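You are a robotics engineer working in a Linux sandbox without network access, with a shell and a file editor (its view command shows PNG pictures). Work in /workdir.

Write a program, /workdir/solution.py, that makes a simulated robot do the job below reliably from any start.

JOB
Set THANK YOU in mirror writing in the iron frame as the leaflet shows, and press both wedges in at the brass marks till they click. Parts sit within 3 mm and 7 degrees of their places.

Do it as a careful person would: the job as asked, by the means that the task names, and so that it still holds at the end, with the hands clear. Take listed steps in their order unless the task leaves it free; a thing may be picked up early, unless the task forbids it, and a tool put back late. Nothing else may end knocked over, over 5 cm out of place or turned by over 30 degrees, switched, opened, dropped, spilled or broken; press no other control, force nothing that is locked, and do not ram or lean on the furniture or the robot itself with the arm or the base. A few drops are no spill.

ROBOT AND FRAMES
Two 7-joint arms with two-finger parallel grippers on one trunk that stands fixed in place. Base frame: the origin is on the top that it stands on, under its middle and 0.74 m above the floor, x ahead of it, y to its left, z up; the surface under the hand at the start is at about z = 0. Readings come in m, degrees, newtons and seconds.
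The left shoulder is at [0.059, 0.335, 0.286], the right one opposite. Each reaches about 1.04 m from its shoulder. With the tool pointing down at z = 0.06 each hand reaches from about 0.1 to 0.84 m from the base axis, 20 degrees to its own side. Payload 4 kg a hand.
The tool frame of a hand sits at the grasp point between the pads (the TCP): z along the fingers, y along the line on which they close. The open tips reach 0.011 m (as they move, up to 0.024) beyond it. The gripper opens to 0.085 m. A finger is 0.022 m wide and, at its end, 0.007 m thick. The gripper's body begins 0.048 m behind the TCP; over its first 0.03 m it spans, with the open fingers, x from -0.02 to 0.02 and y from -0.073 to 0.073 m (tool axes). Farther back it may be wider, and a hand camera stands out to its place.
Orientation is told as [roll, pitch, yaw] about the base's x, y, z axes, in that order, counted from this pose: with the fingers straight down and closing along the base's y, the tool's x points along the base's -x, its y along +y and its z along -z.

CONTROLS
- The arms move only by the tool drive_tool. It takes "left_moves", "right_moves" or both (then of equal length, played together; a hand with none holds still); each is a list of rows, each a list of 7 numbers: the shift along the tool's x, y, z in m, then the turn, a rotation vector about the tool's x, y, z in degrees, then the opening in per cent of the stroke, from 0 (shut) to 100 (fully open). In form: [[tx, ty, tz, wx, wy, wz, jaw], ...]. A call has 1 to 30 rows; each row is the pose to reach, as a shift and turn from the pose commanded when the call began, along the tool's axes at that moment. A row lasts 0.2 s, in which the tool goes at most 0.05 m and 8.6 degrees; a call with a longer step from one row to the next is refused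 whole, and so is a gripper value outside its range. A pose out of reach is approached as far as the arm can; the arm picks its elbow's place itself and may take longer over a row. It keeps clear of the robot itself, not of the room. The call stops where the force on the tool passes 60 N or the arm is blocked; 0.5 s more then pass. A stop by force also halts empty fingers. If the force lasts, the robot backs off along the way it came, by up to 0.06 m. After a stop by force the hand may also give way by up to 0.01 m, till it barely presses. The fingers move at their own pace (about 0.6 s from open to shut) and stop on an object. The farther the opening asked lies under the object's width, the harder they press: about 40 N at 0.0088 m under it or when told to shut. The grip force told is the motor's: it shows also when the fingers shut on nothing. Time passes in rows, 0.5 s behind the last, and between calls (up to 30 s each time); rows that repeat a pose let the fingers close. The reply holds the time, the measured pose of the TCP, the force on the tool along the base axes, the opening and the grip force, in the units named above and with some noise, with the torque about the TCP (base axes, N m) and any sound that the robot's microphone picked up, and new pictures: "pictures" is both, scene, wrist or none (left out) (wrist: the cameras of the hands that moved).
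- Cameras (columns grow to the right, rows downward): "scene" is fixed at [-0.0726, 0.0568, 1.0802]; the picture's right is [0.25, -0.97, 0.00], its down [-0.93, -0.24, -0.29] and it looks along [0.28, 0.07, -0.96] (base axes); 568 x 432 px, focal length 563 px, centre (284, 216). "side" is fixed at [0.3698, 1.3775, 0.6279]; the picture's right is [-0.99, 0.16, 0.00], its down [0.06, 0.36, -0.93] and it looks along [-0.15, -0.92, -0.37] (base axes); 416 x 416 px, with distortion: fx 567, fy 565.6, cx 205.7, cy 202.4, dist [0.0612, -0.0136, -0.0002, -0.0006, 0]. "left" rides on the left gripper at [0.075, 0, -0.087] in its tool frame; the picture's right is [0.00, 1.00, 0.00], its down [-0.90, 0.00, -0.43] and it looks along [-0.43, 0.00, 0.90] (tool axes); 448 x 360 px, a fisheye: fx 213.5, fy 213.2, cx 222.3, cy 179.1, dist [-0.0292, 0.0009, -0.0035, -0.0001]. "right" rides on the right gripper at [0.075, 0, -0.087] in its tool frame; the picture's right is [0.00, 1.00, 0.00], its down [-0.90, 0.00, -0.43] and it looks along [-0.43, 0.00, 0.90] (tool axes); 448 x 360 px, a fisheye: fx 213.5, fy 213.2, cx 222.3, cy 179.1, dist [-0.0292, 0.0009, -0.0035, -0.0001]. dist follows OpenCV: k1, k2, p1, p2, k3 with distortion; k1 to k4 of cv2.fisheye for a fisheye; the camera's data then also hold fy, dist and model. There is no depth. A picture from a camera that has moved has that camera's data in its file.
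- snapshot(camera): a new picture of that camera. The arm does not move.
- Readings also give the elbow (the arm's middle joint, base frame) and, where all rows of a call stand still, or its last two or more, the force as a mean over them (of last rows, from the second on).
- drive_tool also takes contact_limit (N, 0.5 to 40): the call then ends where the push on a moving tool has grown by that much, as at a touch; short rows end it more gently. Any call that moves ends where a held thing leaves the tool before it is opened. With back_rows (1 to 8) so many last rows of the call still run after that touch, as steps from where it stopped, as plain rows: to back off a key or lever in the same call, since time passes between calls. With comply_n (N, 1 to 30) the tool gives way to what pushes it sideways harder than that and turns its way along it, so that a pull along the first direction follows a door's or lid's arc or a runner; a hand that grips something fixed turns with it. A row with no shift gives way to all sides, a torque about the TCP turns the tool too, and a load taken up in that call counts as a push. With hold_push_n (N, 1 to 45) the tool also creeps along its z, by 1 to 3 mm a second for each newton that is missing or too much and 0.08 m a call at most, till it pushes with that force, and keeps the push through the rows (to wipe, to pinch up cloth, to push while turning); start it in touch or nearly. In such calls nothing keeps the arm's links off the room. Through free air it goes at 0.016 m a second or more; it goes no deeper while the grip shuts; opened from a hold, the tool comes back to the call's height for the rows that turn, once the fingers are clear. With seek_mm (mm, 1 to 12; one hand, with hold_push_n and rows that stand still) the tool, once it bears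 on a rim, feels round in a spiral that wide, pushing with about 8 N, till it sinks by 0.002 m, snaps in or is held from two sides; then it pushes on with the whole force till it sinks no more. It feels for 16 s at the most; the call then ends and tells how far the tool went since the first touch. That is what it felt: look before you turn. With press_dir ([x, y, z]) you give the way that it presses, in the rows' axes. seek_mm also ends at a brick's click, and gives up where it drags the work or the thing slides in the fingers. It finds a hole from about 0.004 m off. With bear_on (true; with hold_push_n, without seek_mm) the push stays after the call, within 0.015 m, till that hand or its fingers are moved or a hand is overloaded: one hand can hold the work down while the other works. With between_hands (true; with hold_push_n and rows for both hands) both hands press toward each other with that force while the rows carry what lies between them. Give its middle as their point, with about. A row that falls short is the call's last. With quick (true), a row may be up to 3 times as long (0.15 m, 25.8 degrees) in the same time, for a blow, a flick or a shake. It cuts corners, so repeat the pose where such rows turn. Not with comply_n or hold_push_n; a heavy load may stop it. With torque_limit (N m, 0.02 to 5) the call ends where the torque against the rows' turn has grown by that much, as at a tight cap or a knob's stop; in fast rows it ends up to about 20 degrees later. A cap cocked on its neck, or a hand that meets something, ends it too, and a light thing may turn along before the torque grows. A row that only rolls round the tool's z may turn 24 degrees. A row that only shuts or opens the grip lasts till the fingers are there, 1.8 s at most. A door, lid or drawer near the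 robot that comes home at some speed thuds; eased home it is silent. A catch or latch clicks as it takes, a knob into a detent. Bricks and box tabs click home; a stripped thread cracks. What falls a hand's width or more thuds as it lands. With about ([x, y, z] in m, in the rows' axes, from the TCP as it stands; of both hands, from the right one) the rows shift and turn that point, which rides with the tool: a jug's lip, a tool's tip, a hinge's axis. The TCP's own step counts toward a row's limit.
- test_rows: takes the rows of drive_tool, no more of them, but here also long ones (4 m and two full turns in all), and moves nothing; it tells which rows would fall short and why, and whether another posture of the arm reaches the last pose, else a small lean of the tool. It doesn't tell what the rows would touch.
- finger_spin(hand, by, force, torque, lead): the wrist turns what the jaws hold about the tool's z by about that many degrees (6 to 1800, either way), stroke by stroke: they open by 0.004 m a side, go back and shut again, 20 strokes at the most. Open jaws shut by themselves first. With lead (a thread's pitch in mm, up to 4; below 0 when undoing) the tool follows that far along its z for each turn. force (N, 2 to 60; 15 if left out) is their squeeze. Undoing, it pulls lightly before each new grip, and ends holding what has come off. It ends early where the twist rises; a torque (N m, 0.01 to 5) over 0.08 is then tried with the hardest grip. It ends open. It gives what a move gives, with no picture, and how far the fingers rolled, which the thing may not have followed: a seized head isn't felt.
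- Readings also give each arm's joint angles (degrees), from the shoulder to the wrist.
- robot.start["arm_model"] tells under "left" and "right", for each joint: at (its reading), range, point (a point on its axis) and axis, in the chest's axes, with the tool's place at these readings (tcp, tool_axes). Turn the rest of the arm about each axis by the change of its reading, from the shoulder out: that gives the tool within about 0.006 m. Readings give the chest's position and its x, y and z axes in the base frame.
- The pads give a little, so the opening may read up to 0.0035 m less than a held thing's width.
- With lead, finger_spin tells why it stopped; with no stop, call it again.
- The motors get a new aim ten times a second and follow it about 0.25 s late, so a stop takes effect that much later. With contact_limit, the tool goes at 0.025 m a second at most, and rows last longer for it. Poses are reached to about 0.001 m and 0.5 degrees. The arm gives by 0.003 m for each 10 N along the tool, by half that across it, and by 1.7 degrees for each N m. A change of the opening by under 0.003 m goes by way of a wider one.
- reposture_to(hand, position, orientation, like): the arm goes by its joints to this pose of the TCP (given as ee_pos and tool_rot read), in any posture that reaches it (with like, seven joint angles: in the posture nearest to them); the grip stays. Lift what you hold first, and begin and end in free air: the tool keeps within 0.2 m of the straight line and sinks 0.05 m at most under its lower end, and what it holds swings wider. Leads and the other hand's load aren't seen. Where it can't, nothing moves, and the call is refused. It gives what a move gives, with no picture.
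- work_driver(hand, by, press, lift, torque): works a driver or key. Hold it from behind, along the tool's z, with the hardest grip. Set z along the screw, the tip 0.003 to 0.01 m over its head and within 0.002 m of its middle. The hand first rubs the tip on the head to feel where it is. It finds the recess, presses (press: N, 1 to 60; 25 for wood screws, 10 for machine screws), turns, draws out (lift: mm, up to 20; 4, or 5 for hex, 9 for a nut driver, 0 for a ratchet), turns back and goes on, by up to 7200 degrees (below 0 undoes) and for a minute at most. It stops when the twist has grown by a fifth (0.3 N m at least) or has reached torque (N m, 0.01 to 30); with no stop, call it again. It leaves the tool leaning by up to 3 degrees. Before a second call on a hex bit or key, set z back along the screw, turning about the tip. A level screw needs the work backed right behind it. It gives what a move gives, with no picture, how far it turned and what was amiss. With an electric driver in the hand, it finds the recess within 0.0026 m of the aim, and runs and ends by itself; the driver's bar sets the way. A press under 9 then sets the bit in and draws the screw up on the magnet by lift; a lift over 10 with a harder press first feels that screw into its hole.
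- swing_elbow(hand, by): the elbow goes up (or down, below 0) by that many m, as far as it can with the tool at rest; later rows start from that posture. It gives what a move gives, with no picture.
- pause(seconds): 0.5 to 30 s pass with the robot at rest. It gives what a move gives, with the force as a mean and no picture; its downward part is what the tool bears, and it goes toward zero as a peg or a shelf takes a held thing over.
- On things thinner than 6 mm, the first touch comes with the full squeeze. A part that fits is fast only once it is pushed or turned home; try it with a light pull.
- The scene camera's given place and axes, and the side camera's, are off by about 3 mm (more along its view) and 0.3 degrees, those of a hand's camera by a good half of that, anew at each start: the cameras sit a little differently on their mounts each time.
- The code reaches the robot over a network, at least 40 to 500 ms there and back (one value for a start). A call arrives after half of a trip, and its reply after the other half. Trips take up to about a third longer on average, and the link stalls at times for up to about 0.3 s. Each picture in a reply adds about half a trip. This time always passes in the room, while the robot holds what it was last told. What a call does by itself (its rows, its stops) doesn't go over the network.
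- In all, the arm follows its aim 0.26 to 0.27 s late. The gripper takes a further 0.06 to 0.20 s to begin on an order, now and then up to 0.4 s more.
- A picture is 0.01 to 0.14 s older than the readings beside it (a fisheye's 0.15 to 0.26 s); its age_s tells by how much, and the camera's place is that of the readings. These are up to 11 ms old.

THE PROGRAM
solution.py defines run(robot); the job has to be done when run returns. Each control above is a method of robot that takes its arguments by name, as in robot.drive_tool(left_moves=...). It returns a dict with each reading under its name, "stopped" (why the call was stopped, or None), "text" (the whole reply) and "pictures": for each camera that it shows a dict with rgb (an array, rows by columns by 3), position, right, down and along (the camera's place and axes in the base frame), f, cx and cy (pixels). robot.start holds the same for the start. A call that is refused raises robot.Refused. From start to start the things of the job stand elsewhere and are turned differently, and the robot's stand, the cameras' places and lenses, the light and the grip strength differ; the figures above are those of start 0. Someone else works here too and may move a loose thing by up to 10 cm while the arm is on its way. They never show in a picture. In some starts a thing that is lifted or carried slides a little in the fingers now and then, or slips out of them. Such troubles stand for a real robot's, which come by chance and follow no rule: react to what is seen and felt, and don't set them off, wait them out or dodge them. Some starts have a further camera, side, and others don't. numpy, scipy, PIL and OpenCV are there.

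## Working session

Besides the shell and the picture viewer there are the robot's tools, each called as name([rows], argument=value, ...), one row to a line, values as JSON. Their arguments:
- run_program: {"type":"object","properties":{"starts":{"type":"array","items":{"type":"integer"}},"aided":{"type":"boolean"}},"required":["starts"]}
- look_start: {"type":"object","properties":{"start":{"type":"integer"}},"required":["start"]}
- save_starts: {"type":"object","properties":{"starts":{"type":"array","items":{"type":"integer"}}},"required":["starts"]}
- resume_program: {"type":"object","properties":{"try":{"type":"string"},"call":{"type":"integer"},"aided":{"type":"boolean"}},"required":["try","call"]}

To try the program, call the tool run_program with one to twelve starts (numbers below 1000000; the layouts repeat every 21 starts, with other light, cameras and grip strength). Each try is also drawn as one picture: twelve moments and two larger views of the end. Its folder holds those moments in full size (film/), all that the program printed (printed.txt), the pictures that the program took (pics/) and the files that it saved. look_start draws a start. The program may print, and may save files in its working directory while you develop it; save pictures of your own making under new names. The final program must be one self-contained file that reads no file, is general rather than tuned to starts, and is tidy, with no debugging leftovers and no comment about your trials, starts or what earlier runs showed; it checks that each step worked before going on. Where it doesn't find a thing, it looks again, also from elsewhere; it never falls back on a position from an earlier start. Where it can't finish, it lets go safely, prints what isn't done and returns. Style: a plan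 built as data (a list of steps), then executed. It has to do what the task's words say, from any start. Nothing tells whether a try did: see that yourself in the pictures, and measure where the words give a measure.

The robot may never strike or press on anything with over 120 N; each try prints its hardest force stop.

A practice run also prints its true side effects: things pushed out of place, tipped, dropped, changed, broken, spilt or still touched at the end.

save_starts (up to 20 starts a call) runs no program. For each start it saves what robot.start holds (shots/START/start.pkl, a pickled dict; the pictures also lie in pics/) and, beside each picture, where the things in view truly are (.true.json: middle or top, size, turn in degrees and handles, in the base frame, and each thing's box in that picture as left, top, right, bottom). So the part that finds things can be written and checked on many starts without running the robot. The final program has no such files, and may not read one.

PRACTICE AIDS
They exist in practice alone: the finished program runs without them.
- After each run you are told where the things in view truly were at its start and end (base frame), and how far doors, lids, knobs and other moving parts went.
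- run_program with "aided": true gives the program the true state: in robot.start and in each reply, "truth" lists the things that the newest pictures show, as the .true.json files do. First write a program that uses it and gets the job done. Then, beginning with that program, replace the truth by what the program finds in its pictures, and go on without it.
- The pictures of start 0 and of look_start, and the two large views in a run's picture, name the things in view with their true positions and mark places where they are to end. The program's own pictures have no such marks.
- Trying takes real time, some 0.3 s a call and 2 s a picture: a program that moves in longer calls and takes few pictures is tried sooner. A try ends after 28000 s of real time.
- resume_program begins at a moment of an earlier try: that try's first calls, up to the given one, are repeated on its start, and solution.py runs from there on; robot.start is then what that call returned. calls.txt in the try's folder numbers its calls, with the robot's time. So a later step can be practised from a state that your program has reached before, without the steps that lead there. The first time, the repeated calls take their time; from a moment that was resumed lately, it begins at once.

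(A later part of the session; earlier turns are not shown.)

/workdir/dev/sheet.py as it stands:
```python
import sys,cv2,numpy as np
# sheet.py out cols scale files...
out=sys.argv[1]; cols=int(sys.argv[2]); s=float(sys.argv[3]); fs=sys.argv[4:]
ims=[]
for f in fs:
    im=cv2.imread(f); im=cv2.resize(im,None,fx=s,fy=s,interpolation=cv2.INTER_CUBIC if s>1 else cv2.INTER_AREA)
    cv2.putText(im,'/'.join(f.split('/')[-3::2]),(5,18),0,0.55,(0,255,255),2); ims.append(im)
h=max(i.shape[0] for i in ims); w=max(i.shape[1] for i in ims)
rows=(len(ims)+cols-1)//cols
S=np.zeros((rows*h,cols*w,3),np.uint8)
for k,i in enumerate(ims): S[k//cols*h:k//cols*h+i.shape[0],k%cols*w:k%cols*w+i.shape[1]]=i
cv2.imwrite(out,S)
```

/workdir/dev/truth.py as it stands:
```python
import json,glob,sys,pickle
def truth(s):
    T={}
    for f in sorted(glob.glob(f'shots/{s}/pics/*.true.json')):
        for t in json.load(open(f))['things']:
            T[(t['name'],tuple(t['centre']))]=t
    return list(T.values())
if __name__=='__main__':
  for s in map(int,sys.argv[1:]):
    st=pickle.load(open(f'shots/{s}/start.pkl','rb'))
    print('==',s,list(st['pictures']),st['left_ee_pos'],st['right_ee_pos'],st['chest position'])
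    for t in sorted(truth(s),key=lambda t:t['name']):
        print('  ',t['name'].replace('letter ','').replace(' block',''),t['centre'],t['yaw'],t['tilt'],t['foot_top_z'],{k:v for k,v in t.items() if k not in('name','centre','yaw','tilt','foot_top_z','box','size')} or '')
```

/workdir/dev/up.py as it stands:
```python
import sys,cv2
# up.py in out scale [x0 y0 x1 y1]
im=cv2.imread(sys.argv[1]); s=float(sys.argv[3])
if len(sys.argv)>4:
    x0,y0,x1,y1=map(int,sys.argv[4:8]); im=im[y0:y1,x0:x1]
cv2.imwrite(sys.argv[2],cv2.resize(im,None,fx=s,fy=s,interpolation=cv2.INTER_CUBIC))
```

View /workdir/view/a.png

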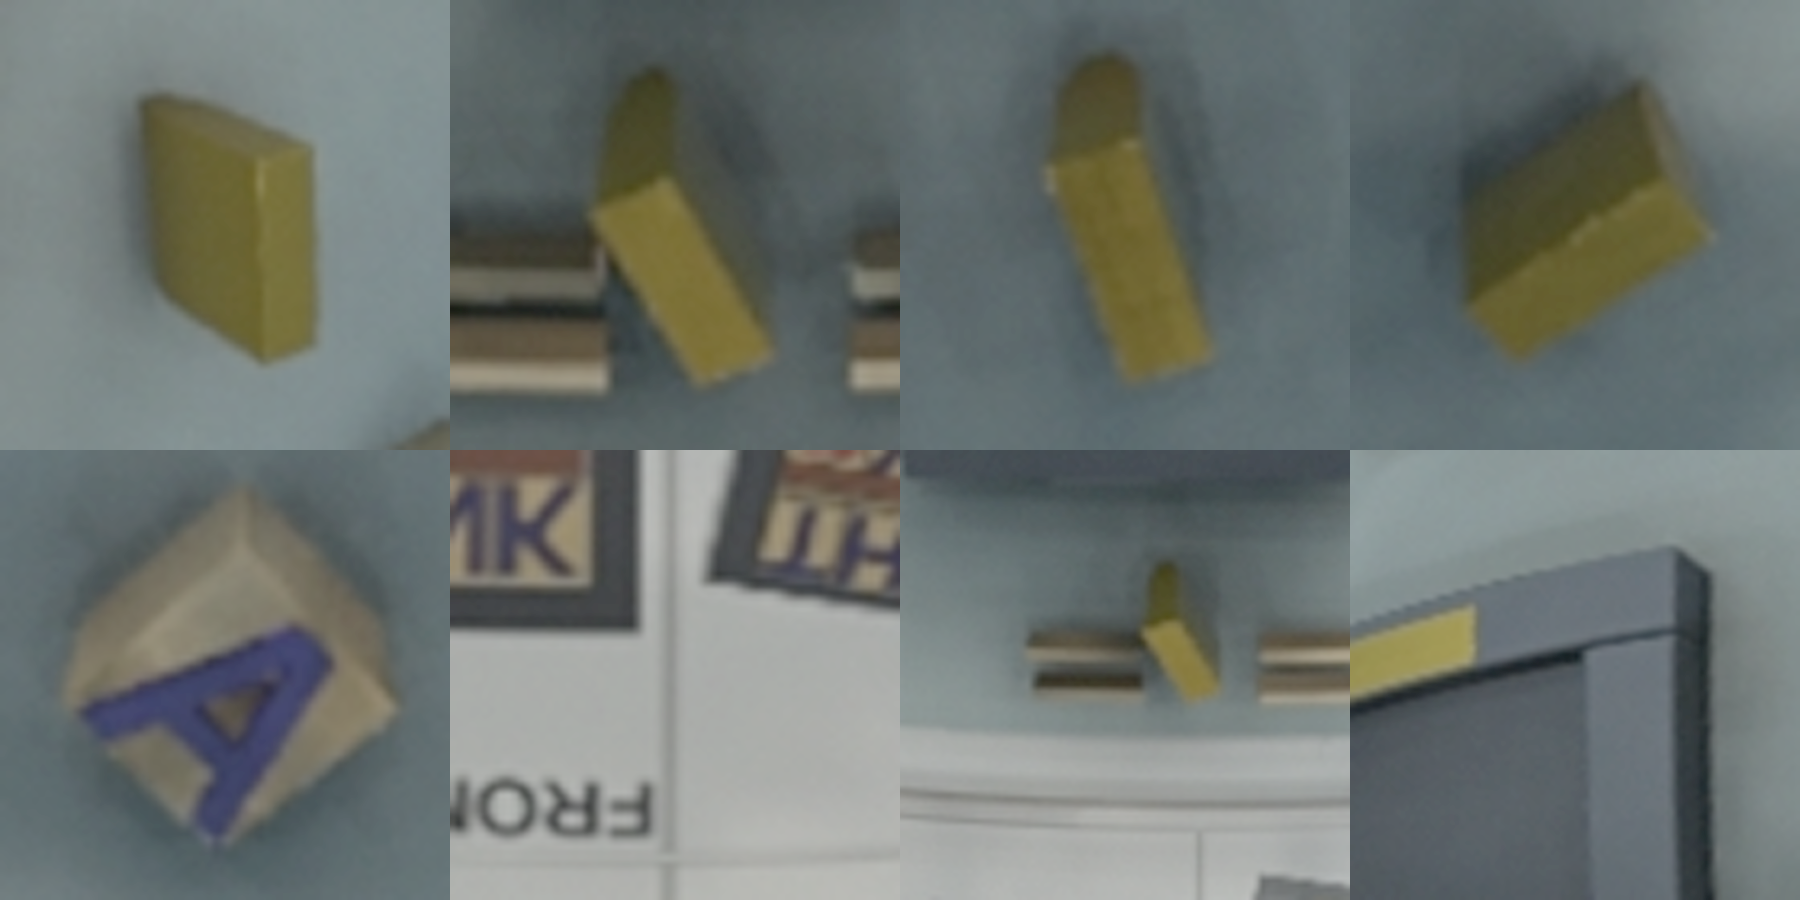

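```bash
cd /workdir; python3 dev/sheet.py view/a.png 4 1.15 shots/{1,2,3,4,6,7,8,9}/pics/000_side.png; python3 - <<'E'
import pickle,numpy as np
for s in range(21):
    st=pickle.load(open(f'shots/{s}/start.pkl','rb')); P=st['pictures']
    print(s,P['scene']['position'],round(P['scene']['f']),P['scene']['rgb'].shape[:2],P['scene'].get('model'),P['side']['position'],P['left']['f'],P['right']['f'],P['left']['rgb'].shape[:2],P['left'].get('model'),st['left_tool_rot'],st['left_joint angles'][6],st['right_joint angles'][6])
E
```

```text
0 [-0.0726  0.0568  1.0802] 563 (432, 568) None [0.3698 1.3775 0.6279] 213.5 213.5 (360, 448) fisheye [0.0, 0.0, -0.1] -141.3 130.8
1 [ 0.6068 -0.2887  0.9549] 594 (432, 568) None [-0.7343  0.2579  0.4701] 213.5 213.5 (360, 448) fisheye [0.0, 0.0, 0.0] 142.1 -150.9
2 [ 0.0084 -0.2089  0.9847] 591 (432, 568) None [-0.5132 -0.1429  0.3523] 213.5 213.5 (360, 448) fisheye [0.0, 0.0, 0.0] 137.5 -139.4
3 [ 0.1216 -0.3046  1.0274] 468 (432, 568) None [-0.8922 -0.1468  0.5134] 213.5 213.5 (360, 448) fisheye [0.0, 0.0, 0.0] 123.6 136.6
4 [ 0.0198 -0.144   0.9446] 511 (432, 568) None [-0.4734 -0.1334  0.4327] 213.5 213.5 (360, 448) fisheye [0.0, 0.0, 0.0] 143.8 -159.8
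5 [-0.0172  0.0585  1.0927] 527 (432, 568) None [0.189  1.01   0.3821] 213.5 213.5 (360, 448) fisheye [0.0, 0.0, -0.1] -143.4 132.3
6 [-0.1475  0.2856  1.3055] 594 (432, 568) None [0.3129 0.8621 0.4294] 213.5 213.5 (360, 448) fisheye [0.0, -0.1, 0.0] 141.7 139.9
7 [ 0.0713 -0.2761  1.    ] 414 (432, 568) None [-0.4896 -0.1885  0.5043] 213.5 213.5 (360, 448) fisheye [0.0, 0.0, 0.0] 135.5 -140.0
8 [ 0.3885 -0.1265  1.0294] 530 (432, 568) None [-0.373   0.1966  0.4736] 213.5 213.5 (360, 448) fisheye [0.0, 0.0, 0.0] 145.6 -143.8
9 [ 0.2122 -0.1887  1.0412] 594 (432, 568) None [-0.4832 -0.2347  0.494 ] 213.5 213.5 (360, 448) fisheye [0.0, 0.0, 0.0] 140.6 -145.5
10 [-0.014  -0.1008  0.9907] 443 (432, 568) None [-0.5572 -0.0341  0.4151] 213.5 213.5 (360, 448) fisheye [-0.1, 0.0, 0.1] 130.5 -142.5
11 [-0.0152  0.0362  1.051 ] 554 (432, 568) None [0.49   1.3065 0.5164] 213.5 213.5 (360, 448) fisheye [0.0, 0.0, -0.1] -144.0 135.0
12 [ 0.0484 -0.1571  0.991 ] 557 (432, 568) None [-0.3878  0.2051  0.425 ] 213.5 213.5 (360, 448) fisheye [0.0, 0.0, 0.0] 143.0 -143.3
13 [ 0.2409 -0.3554  1.0453] 504 (432, 568) None [-0.8384  0.0253  0.6049] 213.5 213.5 (360, 448) fisheye [0.0, 0.0, 0.0] 126.3 -137.7
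14 [ 0.2308 -0.1667  1.0139] 412 (432, 568) None [-0.7486  0.2629  0.3678] 213.5 213.5 (360, 448) fisheye [0.0, 0.0, 0.0] 141.2 -142.5
15 [ 0.2251 -0.2328  1.0732] 501 (432, 568) None [-0.5473 -0.0006  0.3293] 213.5 213.5 (360, 448) fisheye [0.0, 0.0, 0.0] 131.6 -135.7
16 [ 0.2728 -0.0433  0.9915] 563 (432, 568) None [-0.7678  0.0946  0.438 ] 213.5 213.5 (360, 448) fisheye [0.0, 0.0, 0.0] 141.1 132.4
17 [-0.0454 -0.0632  0.9788] 508 (432, 568) None [-0.5985 -0.228   0.3325] 213.5 213.5 (360, 448) fisheye [0.0, 0.0, 0.0] 126.8 -138.4
18 [ 0.6067 -0.1684  1.3606] 594 (432, 568) None [-0.8127  0.2235  0.4304] 213.5 213.5 (360, 448) fisheye [0.0, 0.0, 0.0] 145.0 -142.6
19 [-0.012  -0.0042  1.0038] 415 (432, 568) None [0.4968 1.2538 0.5318] 213.5 213.5 (360, 448) fisheye [0.0, -0.1, -0.1] -147.4 133.6
20 [0.1142 0.0133 1.0353] 496 (432, 568) None [-0.9392 -0.1391  0.5193] 213.5 213.5 (360, 448) fisheye [0.0, 0.0, 0.0] 140.8 -142.5
```

View /workdir/view/a.png

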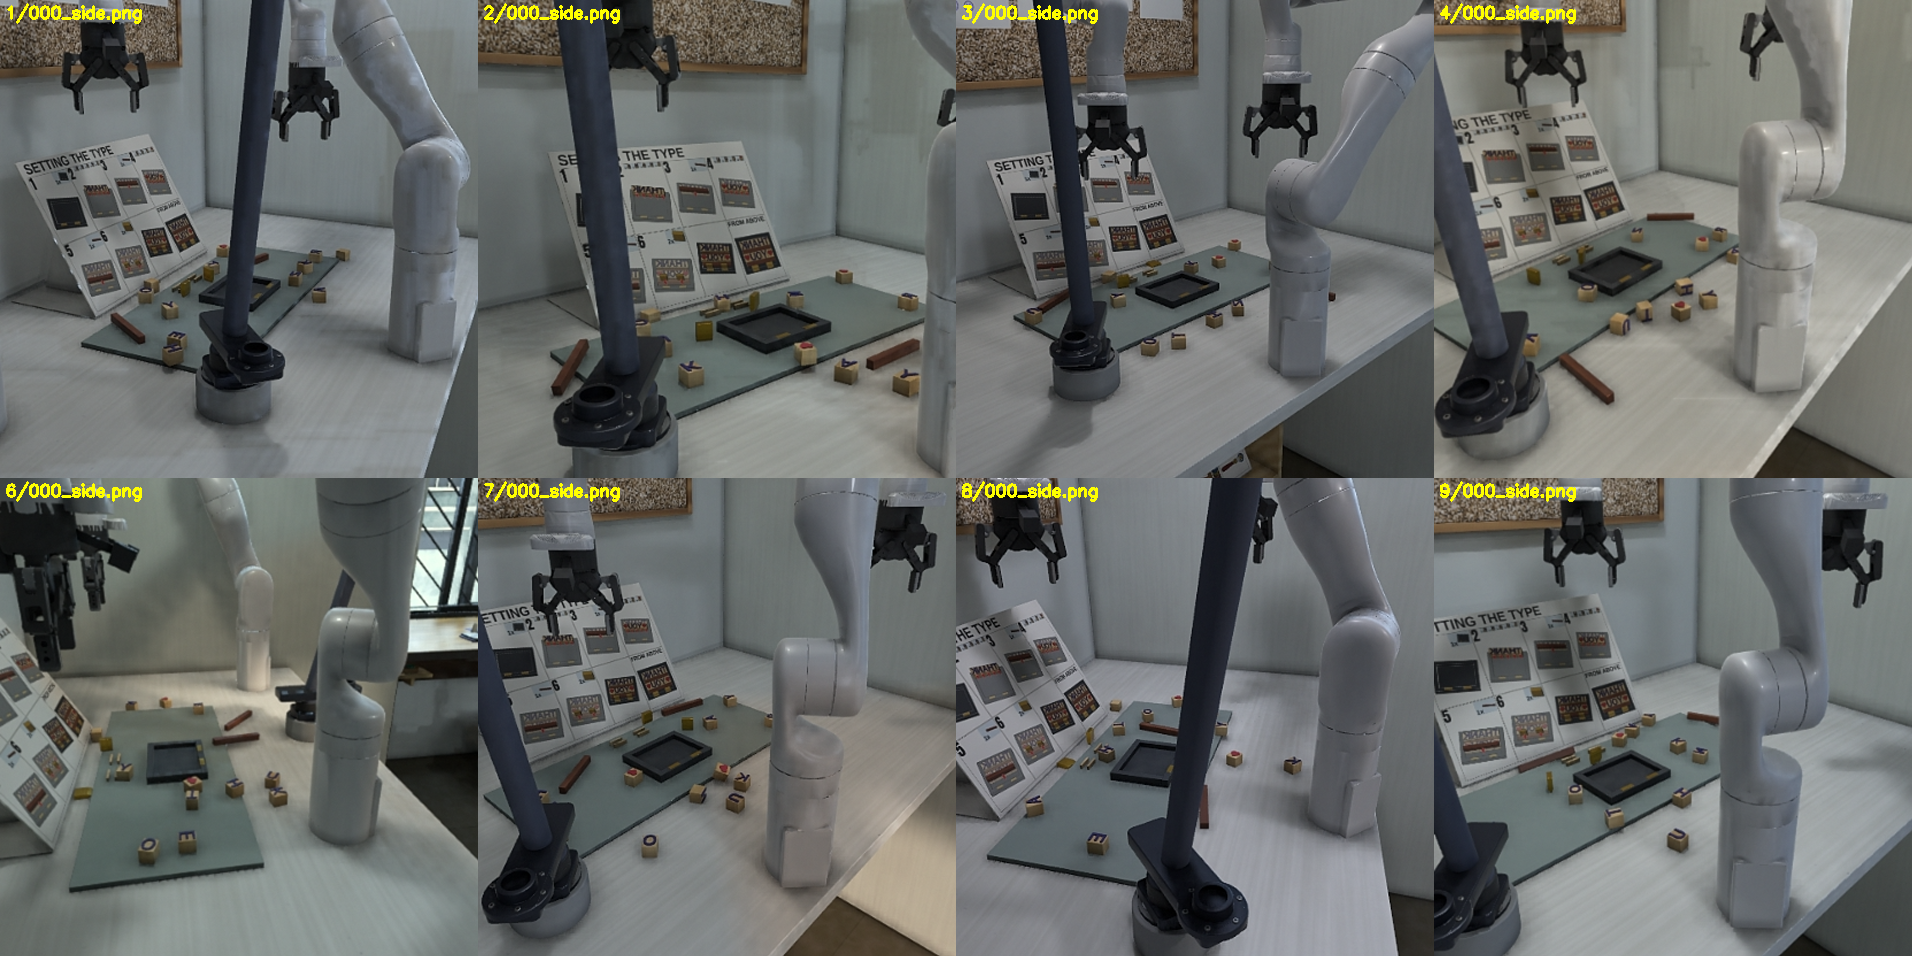

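```bash
cd /workdir; cat > dev/geo.py <<'E'
import numpy as np,cv2,pickle,json
def proj(p,X):
    d=np.asarray(X,float)-np.array(p['position']); x=d@np.array(p['right']); y=d@np.array(p['down']); z=d@np.array(p['along'])
    fy=p.get('fy',p['f'])
    if p.get('model')=='fisheye':
        r=np.hypot(x,y)+1e-12; t=np.arctan2(r,z); k=p['dist']; td=t*(1+k[0]*t**2+k[1]*t**4+k[2]*t**6+k[3]*t**8)
        return np.stack([p['cx']+p['f']*td*x/r,p['cy']+fy*td*y/r],-1)
    x=x/z;y=y/z
    if p.get('model')=='radial':
        k=p['dist']; r2=x*x+y*y; s=1+k[0]*r2+k[1]*r2*r2+k[4]*r2**3
        x,y=x*s+2*k[2]*x*y+k[3]*(r2+2*x*x),y*s+k[2]*(r2+2*y*y)+2*k[3]*x*y
    return np.stack([p['cx']+p['f']*x,p['cy']+fy*y],-1)
def ortho(p,o,U,V,ur,vr,res):
    u=np.arange(ur[0],ur[1],res); v=np.arange(vr[1],vr[0],-res)
    X=np.array(o)+u[None,:,None]*np.array(U)+v[:,None,None]*np.array(V)
    m=proj(p,X).astype(np.float32)
    return cv2.remap(p['rgb'],m[...,0],m[...,1],cv2.INTER_CUBIC)
A={0,5,6,11,19}
def work(s):
    if s%21 in A: return np.array([.298,.109,0]),np.array([0,-1.,0]),np.array([1.,0,0])
    c=np.sqrt(.5); return np.array([.346,-.136,0]),np.array([c,-c,0]),np.array([c,c,0])
def grid(im,ur,vr,res,step):
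    im=im.copy()
    for u in np.arange(np.ceil(ur[0]/step)*step,ur[1],step):
        x=int(round((u-ur[0])/res)); im[::4,min(x,im.shape[1]-1)]=(255,255,0); cv2.putText(im,f'{u:.2f}',(x+2,12),0,.4,(255,255,0))
    for v in np.arange(np.ceil(vr[0]/step)*step,vr[1],step):
        y=int(round((vr[1]-v)/res)); im[min(y,im.shape[0]-1),::4]=(255,255,0); cv2.putText(im,f'{v:.2f}',(2,y-2),0,.4,(255,255,0))
    return im
E
python3 - <<'E'
import sys; sys.path.insert(0,'dev')
from geo import *
o=[]
for s in (19,6,18,7):
    p=pickle.load(open(f'shots/{s}/start.pkl','rb'))['pictures']['scene']
    ur,vr=(-.8,.9),(-.55,.6)
    o.append(grid(ortho(p,*work(s),ur,vr,.002),ur,vr,.002,.1))
cv2.imwrite('view/a.png',np.vstack([np.hstack(o[:2]),np.hstack(o[2:])])[...,::-1])
E
```

```text
(no output)
```

View /workdir/view/a.png

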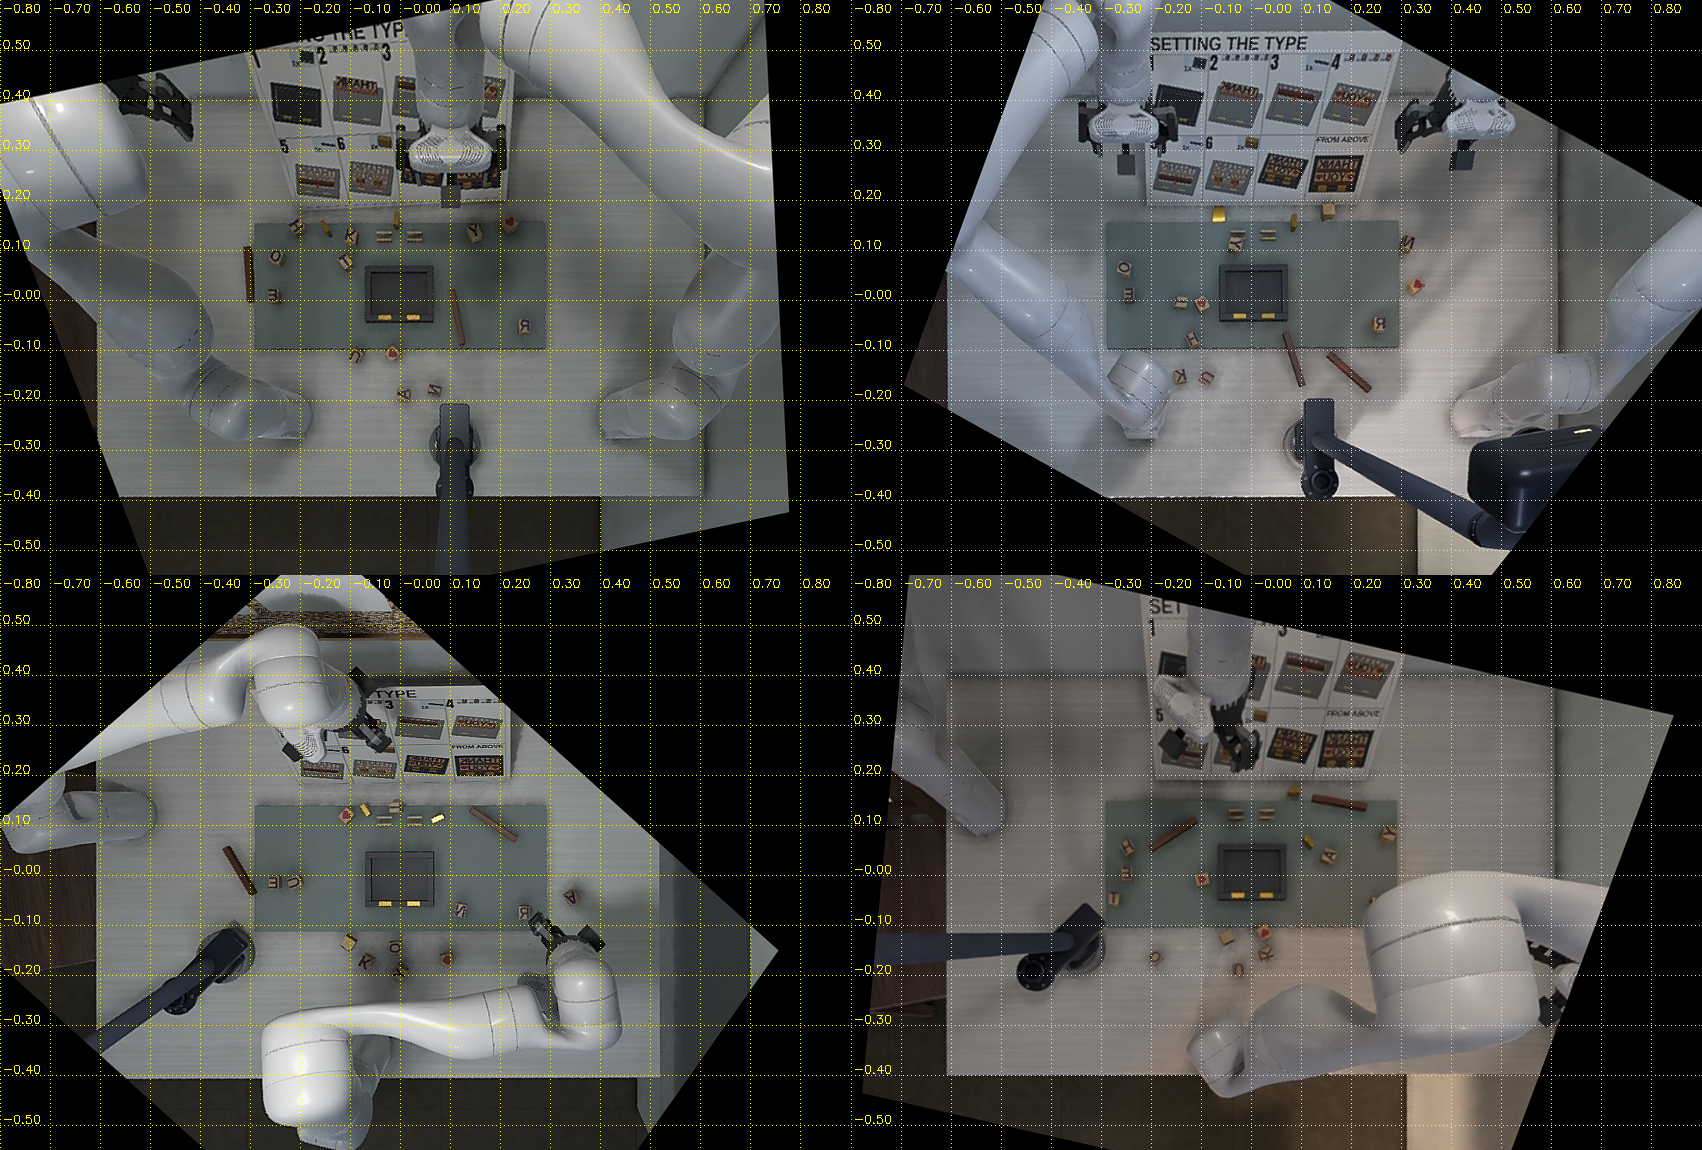

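```bash
cd /workdir
mkdir -p src; cat > src/a_geometry.py <<'E'
import itertools
from dataclasses import dataclass, field

import cv2
import numpy as np
from scipy import ndimage
from scipy.optimize import least_squares
from scipy.spatial.transform import Rotation

MM = 0.001
X, Y, Z = np.eye(3)
HANDS = ("left", "right")


# ---------------------------------------------------------------- geometry

def turn(axis, degrees):
    """Rotation matrix about a unit axis."""
    return cv2.Rodrigues(np.radians(degrees) * np.asarray(axis, float))[0]


def turn_vector(rotation):
    """Rotation vector of a matrix, in degrees."""
    return Rotation.from_matrix(rotation).as_rotvec(degrees=True)


def pose(place=(0, 0, 0), rotation=np.eye(3)):
    result = np.eye(4)
    result[:3, :3] = rotation
    result[:3, 3] = place
    return result


def inverse(frame):
    return pose(-frame[:3, :3].T @ frame[:3, 3], frame[:3, :3].T)


def carry(frame, points):
    """Points given in a frame, expressed in that frame's parent."""
    return np.asarray(points) @ frame[:3, :3].T + frame[:3, 3]


def shifted(frame, shift):
    return pose(frame[:3, 3] + shift, frame[:3, :3])


def nudge(vector):
    """Pose from three shifts in mm and three turns in degrees."""
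    return pose(np.asarray(vector[:3]) * MM, cv2.Rodrigues(np.radians(vector[3:6]))[0])


def unit(vector):
    return vector / (np.linalg.norm(vector, axis=-1, keepdims=True) + 1e-12)


def angle_between(a, b):
    return np.degrees(np.arccos(np.clip(unit(a) @ unit(b), -1, 1)))


def heading(vector):
    return np.degrees(np.arctan2(vector[1], vector[0]))


def wrap(degrees):
    return (degrees + 180) % 360 - 180


def apart(a, b):
    """Distance and angle between two poses."""
    cosine = (np.trace(a[:3, :3].T @ b[:3, :3]) - 1) / 2
    return np.linalg.norm(a[:3, 3] - b[:3, 3]), np.degrees(np.arccos(np.clip(cosine, -1, 1)))


def blend(a, b, share):
    rotation = cv2.Rodrigues(share * np.radians(turn_vector(a[:3, :3].T @ b[:3, :3])))[0]
    return pose(a[:3, 3] + share * (b[:3, 3] - a[:3, 3]), a[:3, :3] @ rotation)


FINGERS_DOWN = np.diag([-1.0, 1.0, -1.0])


def hand_turn(yaw, pitch=0.0):
    """Tool axes at this yaw; a pitch above 0 leans the hand so that its camera rises."""
    return turn(Z, yaw) @ turn(Y, pitch) @ FINGERS_DOWN
E
cat > dev/exp1.py <<'E'
import sys,time,pickle
sys.path[:0]=['/workdir/src','/workdir/dev']
from a_geometry import *
L1,L2,L3=0.4208,0.3143,0.3093
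SH={'left':np.array([.06,.33,.2857]),'right':np.array([.06,-.33,.2857])}
def ik(h,T):
    w=T[:3,3]-L3*T[:3,2]-SH[h]; d=np.linalg.norm(w)
    a4=np.degrees(np.arccos(np.clip((d*d-L1*L1-L2*L2)/(2*L1*L2),-1,1)))
    a1=heading(w); a2=np.degrees(np.arctan2(np.hypot(*w[:2]),w[2])-np.arctan2(L2*np.sin(np.radians(a4)),L1+L2*np.cos(np.radians(a4))))
    M=(turn(Z,a1)@turn(Y,a2+a4)).T@T[:3,:3]
    a6=np.degrees(np.arccos(np.clip(M[2,2],-1,1))); a5=heading(M[:,2]); a7=np.degrees(np.arctan2(M[2,1],-M[2,0]))
    return np.array([a1,a2,a4,a5,a6,wrap(a7-180)])
def fk(h,q):
    R2=turn(Z,q[0])@turn(Y,q[1]); R4=R2@turn(Y,q[2]); R=R4@turn(Z,q[3])@turn(Y,q[4])@turn(Z,q[5]+180)
    return pose(SH[h]+L1*R2[:,2]+L2*R4[:,2]+L3*R[:,2],R)
def ok(h,T):
    q=ik(h,T); return 15<q[2]<141 and abs(q[3])<100 and 12<q[4]<112 and abs(q[5])<160
class B:
    def __init__(s,robot):
        s.r=robot; s.last=robot.start; s.log=[]; s.jaw={h:min(100,robot.start[h+'_width']/0.085*100) for h in HANDS}
    def T(s,h): return pose(s.last[h+'_ee_pos'],Rotation.from_euler('xyz',s.last[h+'_tool_rot'],degrees=True).as_matrix()@FINGERS_DOWN)
    def play(s,h,path,pics,tag=None,**kw):
        goal=path[-1]
        base=s.T(h)
        while path:
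            ch,path=path[:30],path[30:]
            rows=[[*map(float,(inverse(base)@T)[:3,3]),*map(float,turn_vector(base[:3,:3].T@T[:3,:3])),s.jaw[h]] for T in ch]
            t=time.time(); s.last=L=s.r.drive_tool(**{h+'_moves':rows},pictures='none' if path else pics,**kw); base=ch[-1]
            if L['stopped']: break
        T=s.T(h); q=ik(h,T)
        ex={k:v for k,v in L.items() if k not in s.r.start and k!='pictures' and 'allow' not in k}
        print(f"t={L['time_s']:.1f} {h[0]} {tag or ''} p={np.round(T[:3,3],4)} e={np.round((T-goal)[:3,3]*1000,1)} {apart(T,goal)[1]:.2f} F={L[h+'_force']} w={L[h+'_width']} g={L[h+'_grasp_force']} q={np.round(L[h+'_joint angles']).astype(int)} id={np.round(q).astype(int)}",L['stopped'] or '',ex or '')
        if L.get('pictures'): s.log.append((tag,h,L))
        return L
    def transit(s,h,T,jaw=None,pics='none',tag=None,hold=1):
        if jaw is not None: s.jaw[h]=jaw
        q0,q1=ik(h,s.T(h)),ik(h,T)
        q7=s.last[h+'_joint angles'][6]*(1 if h=='left' else -1); q0[5]=q7+wrap(q0[5]-q7)
        P=[fk(h,q0+(q1-q0)*k) for k in np.linspace(0,1,300)]
        path=[];cur=s.T(h)
        for a,b in zip(P[:-1],P[1:]):
            d,an=apart(cur,b)
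            if d>0.045 or an>8: path.append(a); cur=a
        return s.play(h,path+[T]*(1+hold),pics,tag)
    def line(s,h,T=None,jaw=None,pics='none',tag=None,v=0.03,hold=0,**kw):
        if jaw is not None: s.jaw[h]=jaw
        A=s.T(h); T=A if T is None else T
        d,an=apart(A,T); n=int(max(1,np.ceil(d/v),np.ceil(an/7)))
        return s.play(h,[blend(A,T,k/n) for k in range(1,n+1)]+[T]*hold,pics,tag,**kw)
    def save(s): pickle.dump(s.log,open('log.pkl','wb'))
CAM=np.array([.075,0,-.087])
def view(cam,yaw,pitch):
    R=hand_turn(yaw,pitch); return pose(np.array(cam)-R@CAM,R)
def workpose(robot):
    a=[t for t in robot.start['truth'] if 'leaflet' in t['name'] or t['name']=='letter e block'][0]
    return pose([.298,.109,0],turn(Z,-90)) if a['yaw']<-70 else pose([.346,-.136,0],turn(Z,-45))
def park(b,h,W):
    A=W[1,3]>0
    az={('left',1):80,('right',1):0,('left',0):-20,('right',0):-50}[h,A]
    p=SH[h]+0.23*turn(Z,az)@X; p[2]=0.26
    b.transit(h,pose(p,hand_turn(az+180)),jaw=100,tag='park')
E
cat > solution.py <<'E'
import sys; sys.path.insert(0,'/workdir/dev')
from exp1 import *
def run(robot):
    b=B(robot); W=workpose(robot); tr=robot.start['truth']
    for h in HANDS:
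        b.line(h,shifted(b.T(h),[-0.05,0,0.03]))
        park(b,h,W)
    b.log.append(('scene',None,robot.snapshot(camera='scene')))
    for h in HANDS:
        az=heading(W[:3,3]-SH[h])
        for k,(dy,pitch,z,off) in enumerate([(180,0,.22,0),(90,0,.16,0),(45,-20,.15,0.03),(-90,0,.16,0),(-135,20,.2,-0.03),(180,-25,.13,0),(120,0,.15,.07),(240,0,.15,.07)]):
            R=turn(Z,az+dy)
            T=view(W[:3,3]+[0,0,z]-off*R@X,az+dy,pitch)
            if ok(h,T): b.transit(h,T,pics='wrist',tag=f'frame{k}')
        # survey
        for u,v in [(-.24,.08),(0,.08),(.24,.08),(.24,-.12),(0,-.12),(-.24,-.12)]:
            c=carry(W,[u,v,.28])
            for dy in (180,150,210,120,240,90,270):
                yaw=heading(c-SH[h])+dy; T=view(c,yaw,-15)
                if ok(h,T) and np.hypot(*T[:2,3])>.2: b.transit(h,T,pics='wrist',tag='survey'); break
        for t in tr:
            if 'block' in t['name'] or 'wedge' in t['name'] or 'bar' in t['name']:
                c=np.array(t['centre']); mine=min(HANDS,key=lambda k:abs(np.hypot(*(c-SH[k])[:2])-.45))
                if mine!=h: continue
                uv=carry(inverse(W),c); n=0
                for dy in (180,90,270,135,225,45,315):
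                    yaw=heading(c-SH[h])+dy
                    T=view(c*[1,1,0]+[0,0,.125]-.015*n*turn(Z,yaw)@X,yaw,-20)
                    tv=carry(inverse(W),T[:3,3]); bv=carry(inverse(W),T[:3,3]-.07*T[:3,2])
                    if ok(h,T) and tv[1]<.17 and np.hypot(*T[:2,3])>.19 and min(np.hypot(*(T[:3,3]-SH[k])[:2]) for k in HANDS)>.16 and min(np.hypot(*(c-SH[k])[:2]) for k in HANDS)>.1:
                        if n==0: b.line(h,shifted(b.T(h),[0,0,max(0,.13-b.T(h)[2,3])]))
                        b.transit(h,T,pics='wrist',tag=t['name']); n+=1
                        if n==2: break
        b.line(h,shifted(b.T(h),[0,0,.08]))
        park(b,h,W)
    b.save()
E
```

```text
(no output)
```

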